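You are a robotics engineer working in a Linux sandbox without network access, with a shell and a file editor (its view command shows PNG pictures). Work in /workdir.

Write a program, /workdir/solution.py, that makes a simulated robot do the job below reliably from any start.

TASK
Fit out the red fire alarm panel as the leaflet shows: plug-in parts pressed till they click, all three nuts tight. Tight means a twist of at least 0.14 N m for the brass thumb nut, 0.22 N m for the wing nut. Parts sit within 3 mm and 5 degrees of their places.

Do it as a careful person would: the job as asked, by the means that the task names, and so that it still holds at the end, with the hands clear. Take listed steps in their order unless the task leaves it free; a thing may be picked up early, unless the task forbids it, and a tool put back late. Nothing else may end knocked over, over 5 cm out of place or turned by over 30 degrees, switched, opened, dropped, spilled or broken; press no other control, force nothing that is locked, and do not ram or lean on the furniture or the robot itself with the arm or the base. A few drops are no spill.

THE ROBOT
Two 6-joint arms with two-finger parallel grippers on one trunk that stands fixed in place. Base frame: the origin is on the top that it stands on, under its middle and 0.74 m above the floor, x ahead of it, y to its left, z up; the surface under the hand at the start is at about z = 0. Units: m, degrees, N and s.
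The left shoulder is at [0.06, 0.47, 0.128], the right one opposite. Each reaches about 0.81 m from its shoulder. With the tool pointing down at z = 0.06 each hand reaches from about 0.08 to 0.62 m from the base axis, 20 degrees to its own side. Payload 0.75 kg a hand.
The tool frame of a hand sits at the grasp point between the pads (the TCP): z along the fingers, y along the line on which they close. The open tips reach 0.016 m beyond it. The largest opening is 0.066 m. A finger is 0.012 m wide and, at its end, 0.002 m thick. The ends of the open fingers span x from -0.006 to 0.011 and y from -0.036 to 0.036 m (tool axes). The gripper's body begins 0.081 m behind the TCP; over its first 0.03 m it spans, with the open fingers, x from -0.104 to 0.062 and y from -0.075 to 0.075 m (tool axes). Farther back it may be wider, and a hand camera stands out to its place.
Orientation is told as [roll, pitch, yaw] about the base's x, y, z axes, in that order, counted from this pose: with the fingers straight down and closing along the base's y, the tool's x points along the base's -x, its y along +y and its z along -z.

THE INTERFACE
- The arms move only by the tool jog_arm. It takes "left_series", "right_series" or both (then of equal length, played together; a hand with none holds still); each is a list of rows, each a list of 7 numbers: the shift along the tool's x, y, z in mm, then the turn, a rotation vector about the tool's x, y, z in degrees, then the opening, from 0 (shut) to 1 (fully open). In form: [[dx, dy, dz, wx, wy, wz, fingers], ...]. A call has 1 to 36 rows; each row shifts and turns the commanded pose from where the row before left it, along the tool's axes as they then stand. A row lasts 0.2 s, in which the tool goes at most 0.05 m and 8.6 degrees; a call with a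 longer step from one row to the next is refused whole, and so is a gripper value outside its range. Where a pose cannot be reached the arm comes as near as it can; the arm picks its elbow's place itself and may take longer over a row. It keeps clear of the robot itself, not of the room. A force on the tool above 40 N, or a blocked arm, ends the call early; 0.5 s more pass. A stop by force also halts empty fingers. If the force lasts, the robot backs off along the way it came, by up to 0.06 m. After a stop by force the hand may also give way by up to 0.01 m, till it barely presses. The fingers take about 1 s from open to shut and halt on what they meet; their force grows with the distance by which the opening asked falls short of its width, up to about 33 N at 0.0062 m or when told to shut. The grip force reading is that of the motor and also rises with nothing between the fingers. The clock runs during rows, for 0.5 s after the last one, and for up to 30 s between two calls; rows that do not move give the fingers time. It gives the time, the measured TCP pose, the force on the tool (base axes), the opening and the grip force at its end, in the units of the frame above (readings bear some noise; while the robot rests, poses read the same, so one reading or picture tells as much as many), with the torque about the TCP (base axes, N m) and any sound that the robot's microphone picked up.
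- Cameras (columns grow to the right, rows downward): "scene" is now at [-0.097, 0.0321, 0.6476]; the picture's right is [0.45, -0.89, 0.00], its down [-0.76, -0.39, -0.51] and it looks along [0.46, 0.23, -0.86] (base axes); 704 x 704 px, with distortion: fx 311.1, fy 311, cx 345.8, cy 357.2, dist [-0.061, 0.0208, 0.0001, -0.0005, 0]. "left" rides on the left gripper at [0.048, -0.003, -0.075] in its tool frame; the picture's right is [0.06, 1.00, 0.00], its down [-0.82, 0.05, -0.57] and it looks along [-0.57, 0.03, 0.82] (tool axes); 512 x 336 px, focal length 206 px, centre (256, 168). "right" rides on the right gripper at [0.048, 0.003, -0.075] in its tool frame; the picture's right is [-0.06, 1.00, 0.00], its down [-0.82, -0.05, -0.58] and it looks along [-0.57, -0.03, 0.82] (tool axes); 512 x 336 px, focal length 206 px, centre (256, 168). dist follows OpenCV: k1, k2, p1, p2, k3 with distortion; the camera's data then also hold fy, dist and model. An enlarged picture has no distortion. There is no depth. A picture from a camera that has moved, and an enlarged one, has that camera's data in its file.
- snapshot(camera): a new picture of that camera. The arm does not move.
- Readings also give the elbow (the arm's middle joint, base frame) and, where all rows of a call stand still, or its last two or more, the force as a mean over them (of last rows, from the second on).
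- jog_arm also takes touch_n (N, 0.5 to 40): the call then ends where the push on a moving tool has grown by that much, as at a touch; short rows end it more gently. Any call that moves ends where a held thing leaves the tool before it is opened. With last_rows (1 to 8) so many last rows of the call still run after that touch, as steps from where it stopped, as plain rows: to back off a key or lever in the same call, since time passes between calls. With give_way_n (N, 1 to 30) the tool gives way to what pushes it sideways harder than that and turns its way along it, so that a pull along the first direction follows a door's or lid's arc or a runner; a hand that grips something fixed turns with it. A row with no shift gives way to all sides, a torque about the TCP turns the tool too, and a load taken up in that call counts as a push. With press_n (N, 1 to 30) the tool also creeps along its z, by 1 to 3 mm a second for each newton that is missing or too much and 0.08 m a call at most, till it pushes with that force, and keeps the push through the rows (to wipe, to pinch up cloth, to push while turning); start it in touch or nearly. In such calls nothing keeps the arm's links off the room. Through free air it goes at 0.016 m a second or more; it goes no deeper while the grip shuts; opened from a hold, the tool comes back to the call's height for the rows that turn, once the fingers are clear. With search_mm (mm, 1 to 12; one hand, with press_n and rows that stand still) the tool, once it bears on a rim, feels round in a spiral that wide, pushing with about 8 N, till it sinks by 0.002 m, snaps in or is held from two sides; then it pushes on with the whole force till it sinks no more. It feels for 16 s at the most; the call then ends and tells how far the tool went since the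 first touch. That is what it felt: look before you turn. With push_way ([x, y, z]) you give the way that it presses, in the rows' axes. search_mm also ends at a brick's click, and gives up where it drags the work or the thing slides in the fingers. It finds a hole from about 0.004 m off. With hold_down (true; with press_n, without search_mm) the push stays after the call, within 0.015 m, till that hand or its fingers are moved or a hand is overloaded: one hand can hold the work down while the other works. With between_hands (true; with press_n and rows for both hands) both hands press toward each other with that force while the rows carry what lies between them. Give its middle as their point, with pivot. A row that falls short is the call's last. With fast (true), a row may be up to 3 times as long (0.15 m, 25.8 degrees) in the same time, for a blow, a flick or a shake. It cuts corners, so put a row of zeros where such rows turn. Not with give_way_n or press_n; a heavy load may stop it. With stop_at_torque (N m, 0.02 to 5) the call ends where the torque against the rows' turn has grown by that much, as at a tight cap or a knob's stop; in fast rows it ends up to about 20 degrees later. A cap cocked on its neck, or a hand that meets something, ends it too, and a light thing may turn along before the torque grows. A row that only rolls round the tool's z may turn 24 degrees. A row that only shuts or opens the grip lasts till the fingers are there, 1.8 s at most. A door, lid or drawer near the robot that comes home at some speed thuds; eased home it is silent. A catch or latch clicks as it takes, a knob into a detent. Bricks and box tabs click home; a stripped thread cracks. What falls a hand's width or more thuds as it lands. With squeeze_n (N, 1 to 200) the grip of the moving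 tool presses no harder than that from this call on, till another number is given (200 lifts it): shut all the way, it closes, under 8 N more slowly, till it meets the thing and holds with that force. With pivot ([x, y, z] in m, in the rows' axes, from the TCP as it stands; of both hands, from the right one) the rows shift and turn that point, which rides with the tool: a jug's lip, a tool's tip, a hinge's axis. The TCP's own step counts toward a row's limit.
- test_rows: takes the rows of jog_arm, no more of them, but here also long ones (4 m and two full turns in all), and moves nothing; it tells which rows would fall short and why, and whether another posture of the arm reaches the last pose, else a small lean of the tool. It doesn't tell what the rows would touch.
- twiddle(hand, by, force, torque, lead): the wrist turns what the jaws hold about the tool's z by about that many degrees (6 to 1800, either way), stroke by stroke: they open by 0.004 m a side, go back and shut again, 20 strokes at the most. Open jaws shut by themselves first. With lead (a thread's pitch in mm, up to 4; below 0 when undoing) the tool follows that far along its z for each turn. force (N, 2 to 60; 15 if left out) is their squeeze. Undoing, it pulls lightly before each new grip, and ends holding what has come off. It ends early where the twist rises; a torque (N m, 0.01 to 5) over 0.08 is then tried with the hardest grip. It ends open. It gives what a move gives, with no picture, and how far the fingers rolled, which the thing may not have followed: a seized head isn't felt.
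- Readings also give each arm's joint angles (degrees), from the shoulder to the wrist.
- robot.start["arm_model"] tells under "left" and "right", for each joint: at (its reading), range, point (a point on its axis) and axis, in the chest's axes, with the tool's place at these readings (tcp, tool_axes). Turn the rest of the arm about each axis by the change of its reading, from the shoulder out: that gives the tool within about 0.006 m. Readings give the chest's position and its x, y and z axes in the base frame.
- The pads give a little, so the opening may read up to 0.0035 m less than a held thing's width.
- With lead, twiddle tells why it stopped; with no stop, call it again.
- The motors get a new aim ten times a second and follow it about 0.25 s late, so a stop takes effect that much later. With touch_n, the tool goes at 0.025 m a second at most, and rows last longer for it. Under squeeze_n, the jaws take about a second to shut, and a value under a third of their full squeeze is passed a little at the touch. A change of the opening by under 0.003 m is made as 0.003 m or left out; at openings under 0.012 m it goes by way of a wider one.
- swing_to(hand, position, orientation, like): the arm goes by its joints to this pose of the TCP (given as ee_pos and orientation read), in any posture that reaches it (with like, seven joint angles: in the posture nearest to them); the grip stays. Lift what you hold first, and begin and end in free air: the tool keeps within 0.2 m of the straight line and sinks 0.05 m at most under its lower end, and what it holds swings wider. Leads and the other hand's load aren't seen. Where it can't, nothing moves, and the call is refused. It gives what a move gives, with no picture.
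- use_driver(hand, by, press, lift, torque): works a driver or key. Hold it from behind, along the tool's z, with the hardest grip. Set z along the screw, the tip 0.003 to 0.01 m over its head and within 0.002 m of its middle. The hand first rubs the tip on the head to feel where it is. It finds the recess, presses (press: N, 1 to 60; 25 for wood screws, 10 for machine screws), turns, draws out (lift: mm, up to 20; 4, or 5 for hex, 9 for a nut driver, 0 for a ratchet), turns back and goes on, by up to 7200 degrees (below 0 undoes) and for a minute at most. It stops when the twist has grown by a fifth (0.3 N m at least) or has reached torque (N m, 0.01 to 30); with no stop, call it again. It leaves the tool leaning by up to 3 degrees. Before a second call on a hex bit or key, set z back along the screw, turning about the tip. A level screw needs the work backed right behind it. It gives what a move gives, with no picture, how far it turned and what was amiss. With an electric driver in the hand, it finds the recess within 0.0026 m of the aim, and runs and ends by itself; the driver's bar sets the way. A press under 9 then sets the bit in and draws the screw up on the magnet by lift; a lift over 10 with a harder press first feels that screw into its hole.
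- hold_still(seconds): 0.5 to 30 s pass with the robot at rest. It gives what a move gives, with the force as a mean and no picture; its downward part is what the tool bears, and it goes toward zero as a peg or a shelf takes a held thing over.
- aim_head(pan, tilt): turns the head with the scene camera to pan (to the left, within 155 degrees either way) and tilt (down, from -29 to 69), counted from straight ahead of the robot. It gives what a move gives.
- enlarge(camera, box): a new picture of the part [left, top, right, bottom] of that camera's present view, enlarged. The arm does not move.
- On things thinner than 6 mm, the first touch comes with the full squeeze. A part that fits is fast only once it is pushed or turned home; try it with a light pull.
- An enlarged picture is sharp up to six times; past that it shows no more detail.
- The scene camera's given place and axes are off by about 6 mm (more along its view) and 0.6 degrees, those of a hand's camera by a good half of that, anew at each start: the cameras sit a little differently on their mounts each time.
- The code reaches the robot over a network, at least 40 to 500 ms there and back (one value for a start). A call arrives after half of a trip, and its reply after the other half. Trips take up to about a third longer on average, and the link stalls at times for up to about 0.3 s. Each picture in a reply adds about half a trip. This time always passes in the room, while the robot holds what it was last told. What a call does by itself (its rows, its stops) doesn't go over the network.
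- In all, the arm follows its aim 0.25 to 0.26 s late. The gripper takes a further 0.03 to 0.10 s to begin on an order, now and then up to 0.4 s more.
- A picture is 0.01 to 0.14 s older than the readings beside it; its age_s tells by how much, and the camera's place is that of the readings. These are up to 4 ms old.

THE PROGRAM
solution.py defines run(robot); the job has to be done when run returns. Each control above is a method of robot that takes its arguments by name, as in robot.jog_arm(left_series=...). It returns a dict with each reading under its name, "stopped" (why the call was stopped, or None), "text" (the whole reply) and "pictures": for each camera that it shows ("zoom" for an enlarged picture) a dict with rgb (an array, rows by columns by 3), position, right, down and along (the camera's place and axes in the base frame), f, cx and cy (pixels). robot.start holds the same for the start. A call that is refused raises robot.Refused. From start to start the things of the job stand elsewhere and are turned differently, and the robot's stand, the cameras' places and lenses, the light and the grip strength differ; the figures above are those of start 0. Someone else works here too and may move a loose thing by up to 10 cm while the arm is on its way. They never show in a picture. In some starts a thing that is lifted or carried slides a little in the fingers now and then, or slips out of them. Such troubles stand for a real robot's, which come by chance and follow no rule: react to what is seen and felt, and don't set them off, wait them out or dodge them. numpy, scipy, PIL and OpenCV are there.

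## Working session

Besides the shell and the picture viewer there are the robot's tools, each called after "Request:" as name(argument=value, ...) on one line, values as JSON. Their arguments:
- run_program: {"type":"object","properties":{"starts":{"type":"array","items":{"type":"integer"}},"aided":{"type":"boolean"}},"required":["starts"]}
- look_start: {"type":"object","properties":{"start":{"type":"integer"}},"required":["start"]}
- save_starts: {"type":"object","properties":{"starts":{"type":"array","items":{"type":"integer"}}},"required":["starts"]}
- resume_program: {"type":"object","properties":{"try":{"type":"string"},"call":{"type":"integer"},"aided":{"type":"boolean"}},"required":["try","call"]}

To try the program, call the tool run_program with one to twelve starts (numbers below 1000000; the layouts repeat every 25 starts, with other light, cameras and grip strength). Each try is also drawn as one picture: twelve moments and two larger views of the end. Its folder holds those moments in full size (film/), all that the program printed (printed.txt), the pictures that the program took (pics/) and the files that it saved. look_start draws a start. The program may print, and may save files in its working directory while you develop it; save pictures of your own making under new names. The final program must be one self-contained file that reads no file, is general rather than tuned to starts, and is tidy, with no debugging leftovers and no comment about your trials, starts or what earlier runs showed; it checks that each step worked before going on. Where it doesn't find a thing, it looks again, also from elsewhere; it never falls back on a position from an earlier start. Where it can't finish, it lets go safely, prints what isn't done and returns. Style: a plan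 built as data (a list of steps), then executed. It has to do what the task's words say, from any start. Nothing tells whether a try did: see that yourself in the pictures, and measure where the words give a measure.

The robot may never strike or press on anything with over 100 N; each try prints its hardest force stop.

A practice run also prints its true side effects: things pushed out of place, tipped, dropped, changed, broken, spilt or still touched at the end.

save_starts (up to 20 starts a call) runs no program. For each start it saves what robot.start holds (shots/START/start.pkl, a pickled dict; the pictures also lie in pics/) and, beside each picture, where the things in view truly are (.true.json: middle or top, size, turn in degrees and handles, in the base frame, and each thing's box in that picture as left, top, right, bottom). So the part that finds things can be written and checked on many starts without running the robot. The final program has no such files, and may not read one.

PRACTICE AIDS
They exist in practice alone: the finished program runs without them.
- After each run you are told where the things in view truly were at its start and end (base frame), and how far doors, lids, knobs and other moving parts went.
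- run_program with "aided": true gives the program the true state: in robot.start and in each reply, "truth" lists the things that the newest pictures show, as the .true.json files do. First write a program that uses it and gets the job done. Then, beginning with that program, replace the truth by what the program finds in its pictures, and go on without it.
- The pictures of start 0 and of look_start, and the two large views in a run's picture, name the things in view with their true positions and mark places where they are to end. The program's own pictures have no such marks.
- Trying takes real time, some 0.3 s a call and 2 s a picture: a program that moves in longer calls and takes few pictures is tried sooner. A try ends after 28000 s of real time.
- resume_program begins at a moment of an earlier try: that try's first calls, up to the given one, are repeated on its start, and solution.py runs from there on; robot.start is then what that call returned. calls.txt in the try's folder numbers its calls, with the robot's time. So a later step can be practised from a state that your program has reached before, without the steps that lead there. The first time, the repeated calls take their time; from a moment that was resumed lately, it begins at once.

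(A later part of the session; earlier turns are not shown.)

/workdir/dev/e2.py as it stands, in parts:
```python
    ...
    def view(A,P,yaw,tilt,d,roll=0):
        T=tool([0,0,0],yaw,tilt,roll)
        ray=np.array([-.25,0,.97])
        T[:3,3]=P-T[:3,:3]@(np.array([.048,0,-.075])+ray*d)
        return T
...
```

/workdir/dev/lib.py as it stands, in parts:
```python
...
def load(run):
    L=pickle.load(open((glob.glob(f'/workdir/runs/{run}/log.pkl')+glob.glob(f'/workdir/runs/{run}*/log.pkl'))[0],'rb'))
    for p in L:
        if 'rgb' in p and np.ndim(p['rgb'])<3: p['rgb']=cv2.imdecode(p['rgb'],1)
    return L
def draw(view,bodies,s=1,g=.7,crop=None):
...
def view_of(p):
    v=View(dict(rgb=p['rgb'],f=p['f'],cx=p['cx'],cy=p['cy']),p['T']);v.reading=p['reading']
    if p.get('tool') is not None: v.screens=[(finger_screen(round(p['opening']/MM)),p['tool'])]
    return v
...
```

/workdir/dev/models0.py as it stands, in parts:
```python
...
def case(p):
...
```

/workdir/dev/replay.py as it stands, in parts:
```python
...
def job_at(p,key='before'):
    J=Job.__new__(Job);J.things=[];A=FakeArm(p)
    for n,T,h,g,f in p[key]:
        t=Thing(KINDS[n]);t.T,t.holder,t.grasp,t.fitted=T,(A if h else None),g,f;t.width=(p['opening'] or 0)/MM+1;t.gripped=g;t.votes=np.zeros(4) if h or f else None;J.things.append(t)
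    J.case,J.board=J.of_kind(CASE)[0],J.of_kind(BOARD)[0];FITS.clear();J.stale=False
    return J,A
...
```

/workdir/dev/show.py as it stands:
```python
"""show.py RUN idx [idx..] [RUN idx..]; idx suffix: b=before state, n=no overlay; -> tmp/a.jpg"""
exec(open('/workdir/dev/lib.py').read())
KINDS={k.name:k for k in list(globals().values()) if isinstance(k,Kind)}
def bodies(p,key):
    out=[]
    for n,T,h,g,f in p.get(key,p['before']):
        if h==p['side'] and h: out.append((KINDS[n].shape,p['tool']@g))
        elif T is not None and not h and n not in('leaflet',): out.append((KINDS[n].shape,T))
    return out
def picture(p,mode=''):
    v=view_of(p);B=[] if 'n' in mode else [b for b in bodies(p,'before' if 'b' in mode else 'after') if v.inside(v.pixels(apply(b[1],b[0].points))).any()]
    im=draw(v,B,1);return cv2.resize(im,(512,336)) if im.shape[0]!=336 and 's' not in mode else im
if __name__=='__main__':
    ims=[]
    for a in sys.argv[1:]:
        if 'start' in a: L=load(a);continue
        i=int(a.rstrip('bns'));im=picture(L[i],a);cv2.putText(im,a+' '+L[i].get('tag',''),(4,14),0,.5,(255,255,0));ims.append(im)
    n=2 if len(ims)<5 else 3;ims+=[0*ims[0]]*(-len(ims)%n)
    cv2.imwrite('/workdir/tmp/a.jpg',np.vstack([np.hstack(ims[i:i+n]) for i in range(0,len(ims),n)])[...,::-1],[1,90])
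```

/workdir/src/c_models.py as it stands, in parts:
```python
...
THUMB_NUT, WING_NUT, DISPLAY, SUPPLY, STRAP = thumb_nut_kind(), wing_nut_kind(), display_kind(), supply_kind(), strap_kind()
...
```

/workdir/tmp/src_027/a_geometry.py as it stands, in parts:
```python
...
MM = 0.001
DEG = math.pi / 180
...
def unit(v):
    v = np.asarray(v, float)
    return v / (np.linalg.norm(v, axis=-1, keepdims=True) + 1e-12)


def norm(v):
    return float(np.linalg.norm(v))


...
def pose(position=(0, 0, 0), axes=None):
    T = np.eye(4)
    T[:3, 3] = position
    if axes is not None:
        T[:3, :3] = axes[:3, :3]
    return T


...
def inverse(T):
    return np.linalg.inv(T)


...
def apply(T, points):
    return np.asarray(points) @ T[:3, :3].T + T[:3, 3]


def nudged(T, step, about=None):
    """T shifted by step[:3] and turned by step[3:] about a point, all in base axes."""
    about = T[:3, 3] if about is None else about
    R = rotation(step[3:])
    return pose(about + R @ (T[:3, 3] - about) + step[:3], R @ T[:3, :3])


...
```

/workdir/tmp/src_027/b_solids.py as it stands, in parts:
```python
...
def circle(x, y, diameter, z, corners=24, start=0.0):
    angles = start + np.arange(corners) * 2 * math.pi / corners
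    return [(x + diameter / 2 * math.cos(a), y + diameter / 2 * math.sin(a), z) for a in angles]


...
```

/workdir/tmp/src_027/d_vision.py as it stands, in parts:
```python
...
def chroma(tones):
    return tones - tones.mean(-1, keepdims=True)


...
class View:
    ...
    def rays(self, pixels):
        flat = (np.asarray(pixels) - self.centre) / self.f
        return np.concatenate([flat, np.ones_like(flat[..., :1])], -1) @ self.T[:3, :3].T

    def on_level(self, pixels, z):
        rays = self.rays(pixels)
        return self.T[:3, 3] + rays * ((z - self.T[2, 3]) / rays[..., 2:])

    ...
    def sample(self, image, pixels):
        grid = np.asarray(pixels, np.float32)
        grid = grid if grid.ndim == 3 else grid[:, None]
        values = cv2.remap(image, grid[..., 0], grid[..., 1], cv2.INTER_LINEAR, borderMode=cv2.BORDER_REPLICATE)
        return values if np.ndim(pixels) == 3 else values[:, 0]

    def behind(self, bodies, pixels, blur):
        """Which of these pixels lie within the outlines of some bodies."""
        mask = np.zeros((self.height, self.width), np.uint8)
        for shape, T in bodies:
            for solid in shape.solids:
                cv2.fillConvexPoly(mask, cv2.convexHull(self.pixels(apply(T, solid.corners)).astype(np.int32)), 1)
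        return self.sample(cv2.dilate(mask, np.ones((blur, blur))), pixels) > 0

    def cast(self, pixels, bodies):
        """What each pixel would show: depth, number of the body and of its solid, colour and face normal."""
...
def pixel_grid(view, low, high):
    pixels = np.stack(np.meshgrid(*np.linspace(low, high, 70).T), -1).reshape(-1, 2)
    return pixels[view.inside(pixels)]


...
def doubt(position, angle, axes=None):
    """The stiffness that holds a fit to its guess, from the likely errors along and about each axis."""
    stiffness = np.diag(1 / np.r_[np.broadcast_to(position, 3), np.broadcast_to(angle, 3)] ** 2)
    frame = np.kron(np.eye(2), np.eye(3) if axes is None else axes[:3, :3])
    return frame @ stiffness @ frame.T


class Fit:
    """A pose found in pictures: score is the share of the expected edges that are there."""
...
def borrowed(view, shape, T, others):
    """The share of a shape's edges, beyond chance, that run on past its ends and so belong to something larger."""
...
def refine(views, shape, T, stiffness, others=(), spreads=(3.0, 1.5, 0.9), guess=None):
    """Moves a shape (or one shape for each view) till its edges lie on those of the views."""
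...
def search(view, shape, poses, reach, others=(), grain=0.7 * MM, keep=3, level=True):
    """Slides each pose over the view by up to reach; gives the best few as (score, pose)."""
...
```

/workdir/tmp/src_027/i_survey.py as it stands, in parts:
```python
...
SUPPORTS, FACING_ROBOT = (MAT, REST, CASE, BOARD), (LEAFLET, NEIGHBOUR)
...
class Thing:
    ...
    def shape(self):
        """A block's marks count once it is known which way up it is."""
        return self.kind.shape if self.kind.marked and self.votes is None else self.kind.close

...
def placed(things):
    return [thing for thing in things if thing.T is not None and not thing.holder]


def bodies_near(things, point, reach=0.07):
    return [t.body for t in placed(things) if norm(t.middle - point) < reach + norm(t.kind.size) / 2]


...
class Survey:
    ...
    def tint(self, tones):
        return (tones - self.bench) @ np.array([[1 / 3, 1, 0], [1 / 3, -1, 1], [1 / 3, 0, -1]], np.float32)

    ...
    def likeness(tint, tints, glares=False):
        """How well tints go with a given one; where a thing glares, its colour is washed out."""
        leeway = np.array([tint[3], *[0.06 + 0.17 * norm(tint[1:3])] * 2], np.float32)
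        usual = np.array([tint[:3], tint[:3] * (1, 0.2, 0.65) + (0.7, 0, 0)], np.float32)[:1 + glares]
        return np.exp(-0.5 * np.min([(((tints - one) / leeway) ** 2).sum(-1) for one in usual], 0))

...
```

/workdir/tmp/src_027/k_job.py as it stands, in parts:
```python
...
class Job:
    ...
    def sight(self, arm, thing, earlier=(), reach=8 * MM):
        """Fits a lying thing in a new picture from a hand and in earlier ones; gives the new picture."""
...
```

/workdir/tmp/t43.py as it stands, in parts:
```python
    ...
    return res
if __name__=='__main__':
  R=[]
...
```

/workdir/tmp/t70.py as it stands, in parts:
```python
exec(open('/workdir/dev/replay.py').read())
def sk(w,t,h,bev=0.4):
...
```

View /workdir/tmp/a.jpg

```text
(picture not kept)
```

```bash
cd /workdir && cat src/h_clearance.py; sed -n 1,134p src/d_vision.py; cat dev/lib.py
```

```text
# ---------------------------------------------------------------------------
# Clearance. A block is a row of numbers: middle, half size, and a 3 x 3 matrix of axes.
# ---------------------------------------------------------------------------

FAR_ENOUGH = 12 * MM
PAD_MIDDLE, TIP = 4.3 * MM, 16 * MM


def blocks(T, boxes):
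    """Boxes carried by one or many poses."""
    T = T[..., None, :, :]
    middles = (T[..., :3, :3] @ boxes[..., :3, None])[..., 0] + T[..., :3, 3]
    return np.concatenate([middles, np.broadcast_to(boxes[..., 3:], middles.shape),
                           np.broadcast_to(T[..., :3, :3].reshape(*T.shape[:-2], 9), (*middles.shape[:-1], 9))], -1)


@functools.lru_cache(maxsize=None)
def hand_boxes(narrow, wide):
    """The room that the hand needs while its fingers move between two openings, given in millimetres."""
    rows = [(-40, 40, -80, 80, -78, -115), (28, 70, -18, 18, -64, -104), (-120, -36, -28, 28, -100, -169),
            (-45, 45, -50, 50, -112, -245)]
    for side in (-1, 1):
        for near, far in itertools.pairwise((0, 3, 8, 15, 25, 37, 50)):
            rows.append((-0.6 - 0.346 * far, 9.6 + 0.198 * far, side * (narrow / 2 + 0.095 * near),
                         side * (wide / 2 + 1.9 + 0.44 * far), 16 - near, 16 - far))
        rows.append((-26, 33, side * (narrow / 2 + 4), side * (wide / 2 + 32), -34, -81))
    return spans(rows)


def extents(group):
    return (np.abs(group[..., 6:].reshape(*group.shape[:-1], 3, 3)) @ group[..., 3:6, None])[..., 0]


def gaps(a, b):
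    """The distance between the blocks of each pair, or somewhat less; below nothing where they overlap."""
    axes = a[:, 6:].reshape(-1, 3, 3).transpose(0, 2, 1)
    R, t = axes @ b[:, 6:].reshape(-1, 3, 3), axes @ (b[:, :3] - a[:, :3])[..., None]
    size, ha, hb = np.abs(R), a[:, 3:6, None], b[:, None, 3:6]
    i, j = [1, 2, 0], [2, 0, 1]
    of_a = np.abs(t) - ha - (size * hb).sum(2, keepdims=True)
    of_b = np.abs((t * R).sum(1, keepdims=True)) - hb - (size * ha).sum(1, keepdims=True)
    of_both = (np.abs(t[:, j] * R[:, i] - t[:, i] * R[:, j]) - ha[:, i] * size[:, j] - ha[:, j] * size[:, i]
               - hb[..., i] * size[..., j] - hb[..., j] * size[..., i])
    of_both = np.where(size < 0.999, of_both / np.sqrt(np.maximum(1 - R ** 2, 1e-3)), -1.0)
    return np.maximum.reduce([g.max((1, 2)) for g in (of_a, of_b, of_both)])


def clearance(moving, fixed, most=FAR_ENOUGH):
    """For each set of moving blocks, the least distance from the fixed ones, counted up to so much."""
    least = np.full(len(moving), most)
    reach, size = extents(moving) + most, extents(fixed)
    low, high = moving[..., :3] - reach, moving[..., :3] + reach
    for block, below, above in zip(fixed, fixed[:, :3] - size, fixed[:, :3] + size):
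        if len(moving) and (low.min((0, 1)) < above).all() and (high.max((0, 1)) > below).all():
            which, piece = np.nonzero(((low < above) & (high > below)).all(2))
            np.minimum.at(least, which, gaps(moving[which, piece], np.broadcast_to(block, (len(which), len(block)))))
    return least


def corners_of(group):
    signs = np.array(list(itertools.product((-1, 1), repeat=3)))
    return group[:, None, :3] + (signs * group[:, None, 3:6]) @ group[:, 6:].reshape(-1, 3, 3).transpose(0, 2, 1)


# ---------------------------------------------------------------------------
# Vision: shapes are matched to the edges of pictures.
# ---------------------------------------------------------------------------

def tone(rgb):
    """Colours on a scale where equal ratios look about equally far apart."""
    return np.log(np.asarray(rgb, np.float32) + np.float32(22))


def chroma(tones):
    return tones - tones.mean(-1, keepdims=True)


def dye_share(chromas, dye):
    """How much of a hue there is in colours, from 0 to 1."""
    hue = unit(chroma(tone(dye)))
    along = chromas @ hue
    return np.clip((along - np.linalg.norm(chromas - along[..., None] * hue, axis=-1) - 0.03) / 0.3, 0, 1)


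def edge_maps(tones, faint):
    """How much edge there is in each of eight directions; a slope as small as faint counts half."""
    gx, gy = cv2.Scharr(tones, -1, 1, 0) / 32, cv2.Scharr(tones, -1, 0, 1) / 32
    xx, xy, yy = (gx * gx).sum(2), (gx * gy).sum(2), (gy * gy).sum(2)
    strength = np.hypot(xx - yy, 2 * xy)
    strength = strength / (strength + np.float32(faint) ** 2)
    angle = np.arctan2(2 * xy, xx - yy)
    maps = [strength * np.maximum(np.cos(angle - np.float32(k * math.pi / 4)), 0) ** 2 for k in range(8)]
    return [cv2.GaussianBlur(m, (0, 0), 0.7) for m in maps]


def camera_pose(picture):
    axes = np.stack([picture["right"], picture["down"], picture["along"]], 1)
    return pose(picture["position"], Rotation.from_matrix(axes).as_matrix())


class View:
    """A picture without distortion, its camera's pose, and (shape, pose) pairs that may hide things in it."""

    def __init__(self, picture, T=None, screens=()):
        self.rgb = np.asarray(picture["rgb"])
        self.height, self.width = self.rgb.shape[:2]
        self.f = picture["f"]
        self.centre = np.array([picture["cx"], picture["cy"]]) - 0.5
        self.T = camera_pose(picture) if T is None else T
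        self.screens = list(screens)
        self.reading = None

    @property
    @functools.lru_cache(maxsize=4)
    def tones(self):
        return cv2.GaussianBlur(tone(self.rgb), (0, 0), 0.8)

    def grain(self):
        steps = np.linalg.norm(self.tones[::4, 2::4] - self.tones[::4, :-2:4], axis=2) / 2
        return max(float(np.median(steps)), 0.003)

    @functools.lru_cache(maxsize=3)
    def stain(self, dye):
        """How much of a hue each pixel has, once the colour cast is taken off."""
        chromas = chroma(self.tones)
        some = chromas[::4, ::4].reshape(-1, 3)
        return dye_share(chromas - np.average(some, 0, np.exp(-100 * (some ** 2).sum(1)) + 1e-9), dye).astype(np.float32)

    def pixels(self, points):
        q = (np.asarray(points) - self.T[:3, 3]) @ self.T[:3, :3]
        return self.centre + self.f * q[..., :2] / np.maximum(q[..., 2:], 1e-3)

    def depth(self, points):
        return (np.asarray(points) - self.T[:3, 3]) @ self.T[:3, 2]

    def rays(self, pixels):
        flat = (np.asarray(pixels) - self.centre) / self.f
        return np.concatenate([flat, np.ones_like(flat[..., :1])], -1) @ self.T[:3, :3].T

    def on_level(self, pixels, z):
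        rays = self.rays(pixels)
        return self.T[:3, 3] + rays * ((z - self.T[2, 3]) / rays[..., 2:])

    def inside(self, pixels, margin=3):
        return ((pixels > margin) & (pixels < np.array([self.width, self.height]) - 1 - margin)).all(-1)

    def sample(self, image, pixels):
        grid = np.asarray(pixels, np.float32)
        grid = grid if grid.ndim == 3 else grid[:, None]
        values = cv2.remap(image, grid[..., 0], grid[..., 1], cv2.INTER_LINEAR, borderMode=cv2.BORDER_REPLICATE)
        return values if np.ndim(pixels) == 3 else values[:, 0]

    def behind(self, bodies, pixels, blur):
        """Which of these pixels lie within the outlines of some bodies."""
        mask = np.zeros((self.height, self.width), np.uint8)
        for shape, T in bodies:
            for solid in shape.solids:
                cv2.fillConvexPoly(mask, cv2.convexHull(self.pixels(apply(T, solid.corners)).astype(np.int32)), 1)
        return self.sample(cv2.dilate(mask, np.ones((blur, blur))), pixels) > 0

    def cast(self, pixels, bodies):
        """What each pixel would show: depth, number of the body and of its solid, colour and face normal."""
        count = len(pixels)
        depth, which, part = np.full(count, 9.0), np.full(count, -1), np.full(count, -1)
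        colour, normal = np.zeros((count, 3)), np.zeros((count, 3))
        rays = self.rays(pixels)
        for number, (shape, T) in enumerate(bodies):
            corners = apply(T, shape.boxes)
            spots = self.pixels(corners)
            low, high = spots.min(1), spots.max(1)
            ray, solid = np.nonzero((pixels[:, :1] > low[:, 0]) & (pixels[:, :1] < high[:, 0])
                                    & (pixels[:, 1:] > low[:, 1]) & (pixels[:, 1:] < high[:, 1]))
            if not len(ray):
                continue
            eye = apply(inverse(T), self.T[:3, 3])
            outside = (shape.planes[..., :3] @ eye + shape.planes[..., 3])[solid]
            rate = np.einsum("ijk,ik->ij", shape.planes[solid, :, :3], rays[ray] @ T[:3, :3])
            reach = -outside / np.where(np.abs(rate) < 1e-9, 1e-9, rate)
            entering = np.where(rate <= -1e-9, reach, -9.0)
            face, near = entering.argmax(1), entering.max(1)
            hit = (near < np.where(rate > -1e-9, reach, 9.0).min(1)) & (near > 0) & (near < depth[ray])
            order = np.flatnonzero(hit)[np.argsort(-near[hit])]
            ray, solid = ray[order], solid[order]
            depth[ray], which[ray], part[ray] = near[order], number, solid
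            colour[ray] = shape.colours[solid, face[order]]
            normal[ray] = shape.planes[solid, face[order], :3] @ T[:3, :3].T
        return depth, which, part, colour, normal

    @functools.lru_cache(maxsize=2)
    def slope(self, scale, dye=None):
        """The edge maps at a reduced size; where a dye is sought, half of them is its own edges."""
        def small(image):
            return np.atleast_3d(cv2.resize(image, None, fx=1 / scale, fy=1 / scale, interpolation=cv2.INTER_AREA))

        maps = edge_maps(small(self.tones), 0.012 + 2.5 * self.grain / scale)
        return [(a + b) / 2 for a, b in zip(maps, edge_maps(small(self.stain(dye)).repeat(3, 2), 0.12))] if dye else maps

import sys,glob,pickle,time,os
os.environ.setdefault('OMP_NUM_THREADS','1')
for _f in sorted(glob.glob(os.environ.get('SRC','/workdir/src')+'/*.py')): exec(compile(open(_f).read(),_f,'exec'))
sys.path.insert(0,'/workdir/dev')
from mont import mont
np.set_printoptions(precision=3,suppress=True,linewidth=200)
def load(run):
    L=pickle.load(open((glob.glob(f'/workdir/runs/{run}/log.pkl')+glob.glob(f'/workdir/runs/{run}*/log.pkl'))[0],'rb'))
    for p in L:
        if 'rgb' in p and np.ndim(p['rgb'])<3: p['rgb']=cv2.imdecode(p['rgb'],1)
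    return L
def draw(view,bodies,s=1,g=.7,crop=None):
    im=(255*(view.rgb/255.)**g).astype('u1');im=cv2.resize(im,None,fx=s,fy=s,interpolation=cv2.INTER_CUBIC);allp=[]
    for i,(shape,T) in enumerate(bodies):
        o=Outline(view,shape,T,[b for j,b in enumerate(bodies) if j!=i],most=3000)
        if not len(o.points): continue
        o.measure(3);a=o.agreement(np.zeros(len(o.points)));allp.append(o.pixels)
        for p,k in zip((o.pixels+.5)*s-.5,a): cv2.circle(im,(int(round(p[0]*16)),int(round(p[1]*16))),12,(0,255,0) if k>.35 else (255,0,255),-1,cv2.LINE_AA,4)
    if crop and allp:
        c=(allp[0].min(0)+allp[0].max(0))/2*s;im=cv2.getRectSubPix(im,(crop,crop) if np.isscalar(crop) else crop,(float(round(c[0]))+.5,float(round(c[1]))+.5))
    return im
def bundle(build,params,groups,free=None,spreads=(3,2,1.5,1,1,.8),spacing=2.,hold=2.,stiff=None):
    """groups: list of [views,T]; refines params (mm) and each T."""
    free=list(free or params);p0=dict(params)
    for spread in spreads:
        cache={}
        def get(key):
            if key not in cache:
                bd=(lambda p:build(p,key)) if key is not None else build
                shape=Shape(bd(params),spacing);D=[]
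                for k in free:
                    for e in (1e-4,-1e-4):
                        s2=Shape(bd({**params,k:params[k]+e}),spacing)
                        if len(s2.points)==len(shape.points): D.append((s2.points-shape.points)/e);break
                    else: D.append(0*shape.points)
                cache[key]=shape,np.stack(D,-1)
            return cache[key]
        data=[]
        for g in groups:
            d=[]
            for v in g[0]:
                shape,D=get(getattr(v,'key',None));o=Outline(v,shape,g[1],getattr(v,'others',()),most=1500)
                if len(o.points)<6: continue
                o.measure(int(2.5*spread+2));J=o.rates(g[1][:3,3])
                d.append((o,np.c_[J,np.einsum('ni,nik->nk',J[:,:3]@g[1][:3,:3],D[o.index])]))
            data.append(d)
        n=len(free);dp=np.zeros(n);steps=np.zeros((len(groups),6));K=doubt(.02,.1) if stiff is None else stiff
        for it in range(5):
            H=np.eye(n)/hold**2;b=-np.array([params[k]-p0[k] for k in free])/hold**2;keep=[]
            for d,st in zip(data,steps):
                A=np.zeros((6+n,6+n));c=np.zeros(6+n);A[:6,:6]=K
                for o,J in d:
                    off,w=o.match(J@np.r_[st,dp],spread);w=w/(.5+spread)**2;A+=(J.T*w)@J;c+=J.T@(w*off)
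                Ai=np.linalg.inv(A[:6,:6]);H+=A[6:,6:]-A[6:,:6]@Ai@A[:6,6:];b+=c[6:]-A[6:,:6]@Ai@c[:6];keep.append((Ai,A[:6,6:],c[:6]))
            dp=np.linalg.solve(H,b);steps=np.array([Ai@(c-B@dp) for Ai,B,c in keep])
        for k,d in zip(free,dp): params[k]+=d
        for g,st in zip(groups,steps): g[1]=nudged(g[1],st)
    sd=np.sqrt(np.diag(np.linalg.inv(H)))
    print(' '.join(f'{k}={params[k]:.2f}'+(f'({s:.2f})' if s>.08 else '') for k,s in zip(free,sd)))
    return params
def plot(series,title='',size=(300,220),lines=False):
    """series: list of (x,y); returns an RGB picture."""
    w,h=size;im=np.full((h,w,3),255,'u1');X=np.concatenate([s[0] for s in series]);Y=np.concatenate([s[1] for s in series])
    x0,x1,y0,y1=X.min(),X.max()+1e-9,Y.min(),Y.max()+1e-9
    f=lambda x,y:(int(40+(x-x0)/(x1-x0)*(w-48)),int(h-18-(y-y0)/(y1-y0)*(h-36)))
    if x0<0<x1: cv2.line(im,f(0,y0),f(0,y1),(200,200,200))
    if y0<0<y1: cv2.line(im,f(x0,0),f(x1,0),(200,200,200))
    for s,c in zip(series,[(200,0,0),(0,140,0),(0,0,220),(200,120,0),(150,0,150),(0,150,150)]*9):
        pts=[f(x,y) for x,y in zip(*s)]
        for p in pts: cv2.circle(im,p,2,c,-1)
        if lines: cv2.polylines(im,[np.array(pts)],False,c)
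    for t,p in((f'{y1:.2f}',(0,22)),(f'{y0:.2f}',(0,h-18)),(f'{x0:.2f}',(36,h-3)),(f'{x1:.2f}',(w-45,h-3)),(title,(70,11))): cv2.putText(im,t,p,0,.38,(0,0,0))
    return im
def view_of(p):
    v=View(dict(rgb=p['rgb'],f=p['f'],cx=p['cx'],cy=p['cy']),p['T']);v.reading=p['reading']
    if p.get('tool') is not None: v.screens=[(finger_screen(round(p['opening']/MM)),p['tool'])]
    return v
def gam(im,g=.7): return (255*(im/255.)**g).astype('u1')
def ortho(views,z=0.,res=.001,x=(-.1,.75),y=(-.8,.9)):
    X,Y=np.meshgrid(np.arange(x[1],x[0],-res),np.arange(y[1],y[0],-res),indexing='ij');P=np.stack([X,Y,0*X+z],-1)
    out=np.zeros((*X.shape,3),'u1');best=np.full(X.shape,-1.)
    for v in views:
        px=v.pixels(P);w=np.minimum(px,np.array([v.width,v.height])-1-px).min(-1);m=(w>best)&(w>0)&(v.depth(P)>.05)
        out[m]=v.sample(v.rgb,px)[m];best[m]=w[m]
    return out
```

```bash
cd /workdir
python3 - <<'EOF'
import re,glob
out=[]
for d in sorted(glob.glob('/workdir/runs/030_start*')):
    L=open(d+'/trace.txt').read().split('\n')
    for i,l in enumerate(L):
        if l.startswith('DROP') and 'way' in l:
            n=int(re.search(r'#(\d+)',[x for x in L[i:] if 'let fall' in x][0]).group(1))
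            out.append((d.split('/')[-1],n+1,l[5:].split(' on the')[0]))
print(out);open('/workdir/tmp/falls.txt','w').write(repr(out))
EOF
cat > tmp/t71.py <<'EOF'
exec(open('/workdir/dev/replay.py').read())
FALLS=eval(open('/workdir/tmp/falls.txt').read())
def strangeness(view, bodies):
    """How far each pixel is from anything that the known things would show there or close by, from 0 to 1."""
    grid = np.stack(np.meshgrid(np.arange(1, view.width, 2), np.arange(1, view.height, 2)), -1).astype(float)
    _, which, _, colour, normal = view.cast(grid.reshape(-1, 2), [*bodies, *view.screens])
    sorts, sort = np.unique(np.c_[which, colour, normal[:, 2] > 0.7], axis=0, return_inverse=True)
    tones, sort = view.sample(view.tones, grid), sort.reshape(grid.shape[:2])
    tones = chroma(tones) + 0.2 * tones.mean(2, keepdims=True)
    change = np.ones(sort.shape, np.float32)
    for i, (body, *paint, _) in enumerate(sorts):
        near = cv2.dilate((sort == i).astype(np.uint8), np.ones((5, 5))) > 0
        usual = np.median(tones[sort == i], axis=0)
        change[near] = np.minimum(change[near], np.linalg.norm(tones[near] - usual, axis=1) * (body < len(bodies)))
    return cv2.resize(change ** 4 / (change ** 4 + 0.17 ** 4), (view.width, view.height))
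if __name__=='__main__':
    ims=[]
    for run,i,name in FALLS[int(sys.argv[1]):int(sys.argv[2])]:
        p=load(run)[i];J,A=job_at(p);v=view_of(p);t0=time.time()
        s=strangeness(v,[t.body for t in placed(J.things) if t.kind not in FACING_ROBOT]);print(run,i,name,round(v.f),time.time()-t0)
        ims+=[cv2.resize(x,(384,252)) for x in (v.rgb,(255*s[...,None].repeat(3,2)).astype('u1'))]
    out(ims,4)
EOF
python3 tmp/t71.py 0 10
```

```text
[('030_start200', 54, 'battery'), ('030_start200', 237, 'strap'), ('030_start200', 267, 'wing nut'), ('030_start201', 58, 'thumb nut'), ('030_start202', 87, 'strap'), ('030_start203', 54, 'thumb nut'), ('030_start203', 98, 'power supply'), ('030_start204', 54, 'battery'), ('030_start204', 256, 'wing nut'), ('030_start205', 54, 'thumb nut'), ('030_start205', 80, 'thumb nut'), ('030_start205', 152, 'power supply'), ('030_start206', 87, 'strap'), ('030_start207', 81, 'thumb nut'), ('030_start207', 150, 'power supply'), ('030_start208', 54, 'battery'), ('030_start209', 63, 'thumb nut'), ('030_start210', 89, 'wing nut'), ('030_start211', 66, 'thumb nut')]
030_start200 54 battery 462 0.205810546875
030_start200 237 strap 464 0.18975305557250977
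030_start200 267 wing nut 462 0.1870098114013672
030_start201 58 thumb nut 459 0.23021936416625977
030_start202 87 strap 462 0.21323847770690918
030_start203 54 thumb nut 450 0.18946361541748047
030_start203 98 power supply 452 0.18422913551330566
030_start204 54 battery 446 0.2202470302581787
030_start204 256 wing nut 446 0.24937963485717773
030_start205 54 thumb nut 450 0.23508286476135254
```

View /workdir/tmp/a.jpg

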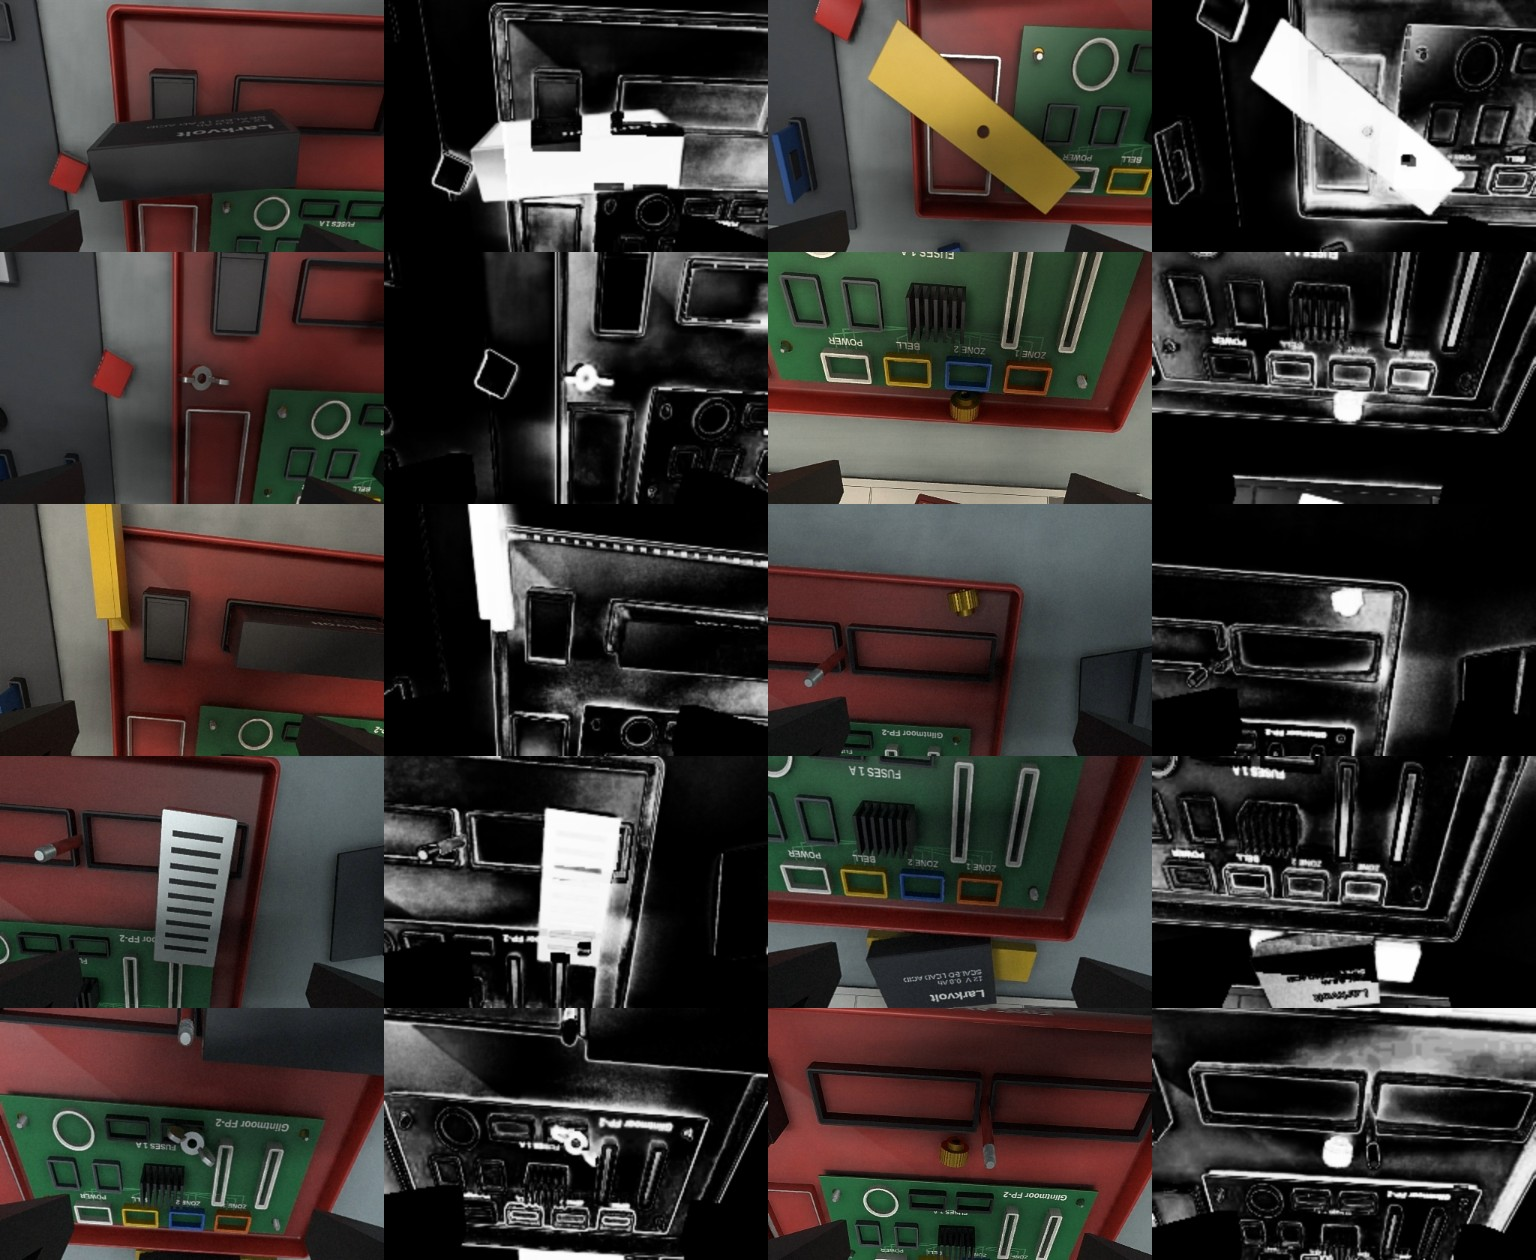

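```bash
cd /workdir && cat > tmp/t72.py <<'EOF'
exec(open('/workdir/tmp/t71.py').read().split("if __name__")[0])
def fallen(S, kind, view, debug=None):
    bodies=[t.body for t in placed(S.things) if t.kind not in FACING_ROBOT]
    cue = strangeness(view, bodies) * np.sqrt(S.likeness(kind.tint * (1, 1, 1, 2.5), S.tint(view.tones), kind is THUMB_NUT))
    radius, rng = norm(kind.size) / 2, np.random.default_rng(0)
    size = radius * view.f / (view.T[2, 3] - 0.03)
    blobs = cv2.GaussianBlur(cue, (0, 0), size / 2.5, borderType=cv2.BORDER_CONSTANT)
    bare = copy.copy(view); bare.rgb = view.rgb * cue[..., None] + (1 - cue[..., None]) * (200, 0, 200)
    pixels = pixel_grid(view, np.zeros(2), (view.width, view.height))
    best = Fit(None)
    for _ in range(2):
        pixel = np.array(np.unravel_index(blobs.argmax(), blobs.shape)[::-1])
        cv2.circle(blobs, pixel.tolist(), int(size), 0, -1)
        near = pixel_grid(view, pixel - 1.4 * size, pixel + 1.4 * size); weights = view.sample(cue, near)
        floor = view.T[2, 3] + view.rays(near)[:, 2] * view.cast(near, bodies)[0]
        floor = np.average(np.maximum(floor, 0), weights=weights + 1e-6)
        others = bodies_near(S.things, view.on_level(pixel, floor))
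        def overlap(T):
            inside = view.behind([(kind.shape, T)], near, 1)
            return weights @ inside / (inside.sum() + weights @ ~inside + 1e-6)
        poses = [pose(view.on_level(pixel, floor + kind.size.min() / 2 + rng.uniform(0, radius / 2 + 0.008)), R) @ pose(-kind.middle) for R in Rotation.random(1500 // min(kind.turns, 3), rng).as_matrix()]
        for reach, keep, spread in ((0.5, 20, 10), (0.2, 10, 5), (0.1, 8, 0)):
            found = search(bare, kind.shape, poses, reach * radius, (), radius / 20, 4 * keep, level=False)
            found = sorted(found, key=lambda f: -f[0] * overlap(f[1]))[:keep]
            poses = [nudged(T, np.r_[unit(apply(T, kind.middle) - view.T[:3, 3]) * rng.normal(0, spread * MM), rng.normal(0, spread * DEG, 3)], apply(T, kind.middle)) for _, T in found for _ in range(12)]
        for _, T in found:
            fit = refine([view], kind.shape, T, doubt(0.01, 0.15), others, (7, 4, 2.2, 1.3))
            e = fit.score - borrowed(view, kind.shape, fit.T, others); o = overlap(fit.T)
            fit.score = e * o ** 0.5; fit.info = (round(e, 2), round(o, 2), fit.count)
            best = max(best, fit, key=lambda f: f.score)
        if debug is not None: debug.append((round(best.score, 2), best.info))
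    return best, bare
import copy
if __name__=='__main__':
    ims=[]
    for run,i,name in FALLS[int(sys.argv[1]):int(sys.argv[2])]:
        L=load(run);p=L[i];J,A=job_at(p);v=view_of(p);t0=time.time()
        S=Survey([view_of(q) for q in L[i:i+3]],J.things);D=[];K=KINDS[name]
        f,bare=fallen(S,K,v,D);print(run,i,name,D,apply(inverse(J.case.T)@f.T,K.middle)*1000,'low',round(apply(f.T,K.corners)[:,2].min()*1000),round(time.time()-t0,1))
        ims+=[draw(v,[(K.shape,f.T)],2 if K.size.max()<.05 else 1,crop=(306,280))]
    out(ims,5)
EOF
python3 tmp/t72.py 0 19
```

```text
030_start200 54 battery [(np.float64(0.33), (0.44, np.float64(0.54), 76)), (np.float64(0.33), (0.44, np.float64(0.54), 76))] [ 96.954 -37.127  62.904] low 27 5.8
030_start200 237 strap [(np.float64(0.47), (0.63, np.float64(0.56), 180)), (np.float64(0.49), (0.65, np.float64(0.58), 178))] [105.813  46.415  31.824] low 26 10.7
030_start200 267 wing nut [(np.float64(0.1), (0.22, np.float64(0.2), 97)), (np.float64(0.39), (0.74, np.float64(0.27), 61))] [129.126  -9.915   1.688] low -10 7.0
030_start201 58 thumb nut [(np.float64(0.38), (0.55, np.float64(0.48), 50)), (np.float64(0.38), (0.55, np.float64(0.48), 50))] [-38.177 102.729  20.039] low 10 4.6
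030_start202 87 strap [(np.float64(0.64), (0.77, np.float64(0.69), 53)), (np.float64(0.64), (0.77, np.float64(0.69), 53))] [ 150.629 -114.82    29.825] low -32 13.8
030_start203 54 thumb nut [(np.float64(0.47), (0.63, np.float64(0.57), 37)), (np.float64(0.52), (0.7, np.float64(0.55), 38))] [-114.106  -98.088   16.686] low 8 4.5
030_start203 98 power supply [(np.float64(0.59), (0.77, np.float64(0.57), 284)), (np.float64(0.59), (0.77, np.float64(0.57), 284))] [-105.403  -43.513   39.289] low 15 12.6
030_start204 54 battery [(np.float64(0.28), (0.51, np.float64(0.3), 69)), (np.float64(0.28), (0.51, np.float64(0.3), 69))] [-63.462 162.465  32.963] low -15 7.1
030_start204 256 wing nut [(np.float64(0.31), (0.57, np.float64(0.29), 18)), (np.float64(0.31), (0.57, np.float64(0.29), 18))] [-33.688  18.81   11.64 ] low -5 10.0
030_start205 54 thumb nut [(np.float64(0.4), (0.58, np.float64(0.47), 16)), (np.float64(0.4), (0.58, np.float64(0.47), 16))] [-14.545 -20.845  -2.196] low -12 3.8
030_start205 80 thumb nut [(np.float64(0.61), (0.71, np.float64(0.74), 43)), (np.float64(0.62), (0.73, np.float64(0.72), 42))] [94.301 -3.547 15.211] low 8 3.3
030_start205 152 power supply [(np.float64(0.31), (0.47, np.float64(0.43), 123)), (np.float64(0.38), (0.55, np.float64(0.47), 108))] [69.692 -9.067 35.218] low 2 11.6
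030_start206 87 strap [(np.float64(0.52), (0.7, np.float64(0.56), 180)), (np.float64(0.56), (0.75, np.float64(0.57), 387))] [-17.682  10.313  27.632] low 6 13.9
030_start207 81 thumb nut [(np.float64(0.56), (0.69, np.float64(0.65), 36)), (np.float64(0.56), (0.69, np.float64(0.65), 36))] [113.115 -63.953  45.192] low 36 4.4
030_start207 150 power supply [(np.float64(0.66), (0.86, np.float64(0.59), 79)), (np.float64(0.66), (0.86, np.float64(0.59), 79))] [ 22.754 -54.67   29.891] low 11 11.2
030_start208 54 battery [(np.float64(0.48), (0.7, np.float64(0.49), 99)), (np.float64(0.48), (0.7, np.float64(0.49), 99))] [ 10.443 -58.348  32.818] low 12 5.7
030_start209 63 thumb nut [(np.float64(0.67), (0.79, np.float64(0.72), 46)), (np.float64(0.67), (0.79, np.float64(0.72), 46))] [-89.794 -25.263  12.06 ] low 5 3.3
030_start210 89 wing nut [(np.float64(0.45), (0.68, np.float64(0.44), 106)), (np.float64(0.47), (0.69, np.float64(0.46), 20))] [ 76.341 -33.033   4.   ] low -5 5.6
030_start211 66 thumb nut [(np.float64(0.56), (0.74, np.float64(0.59), 37)), (np.float64(0.56), (0.74, np.float64(0.59), 37))] [113.911  49.598  15.815] low 6 3.3
```

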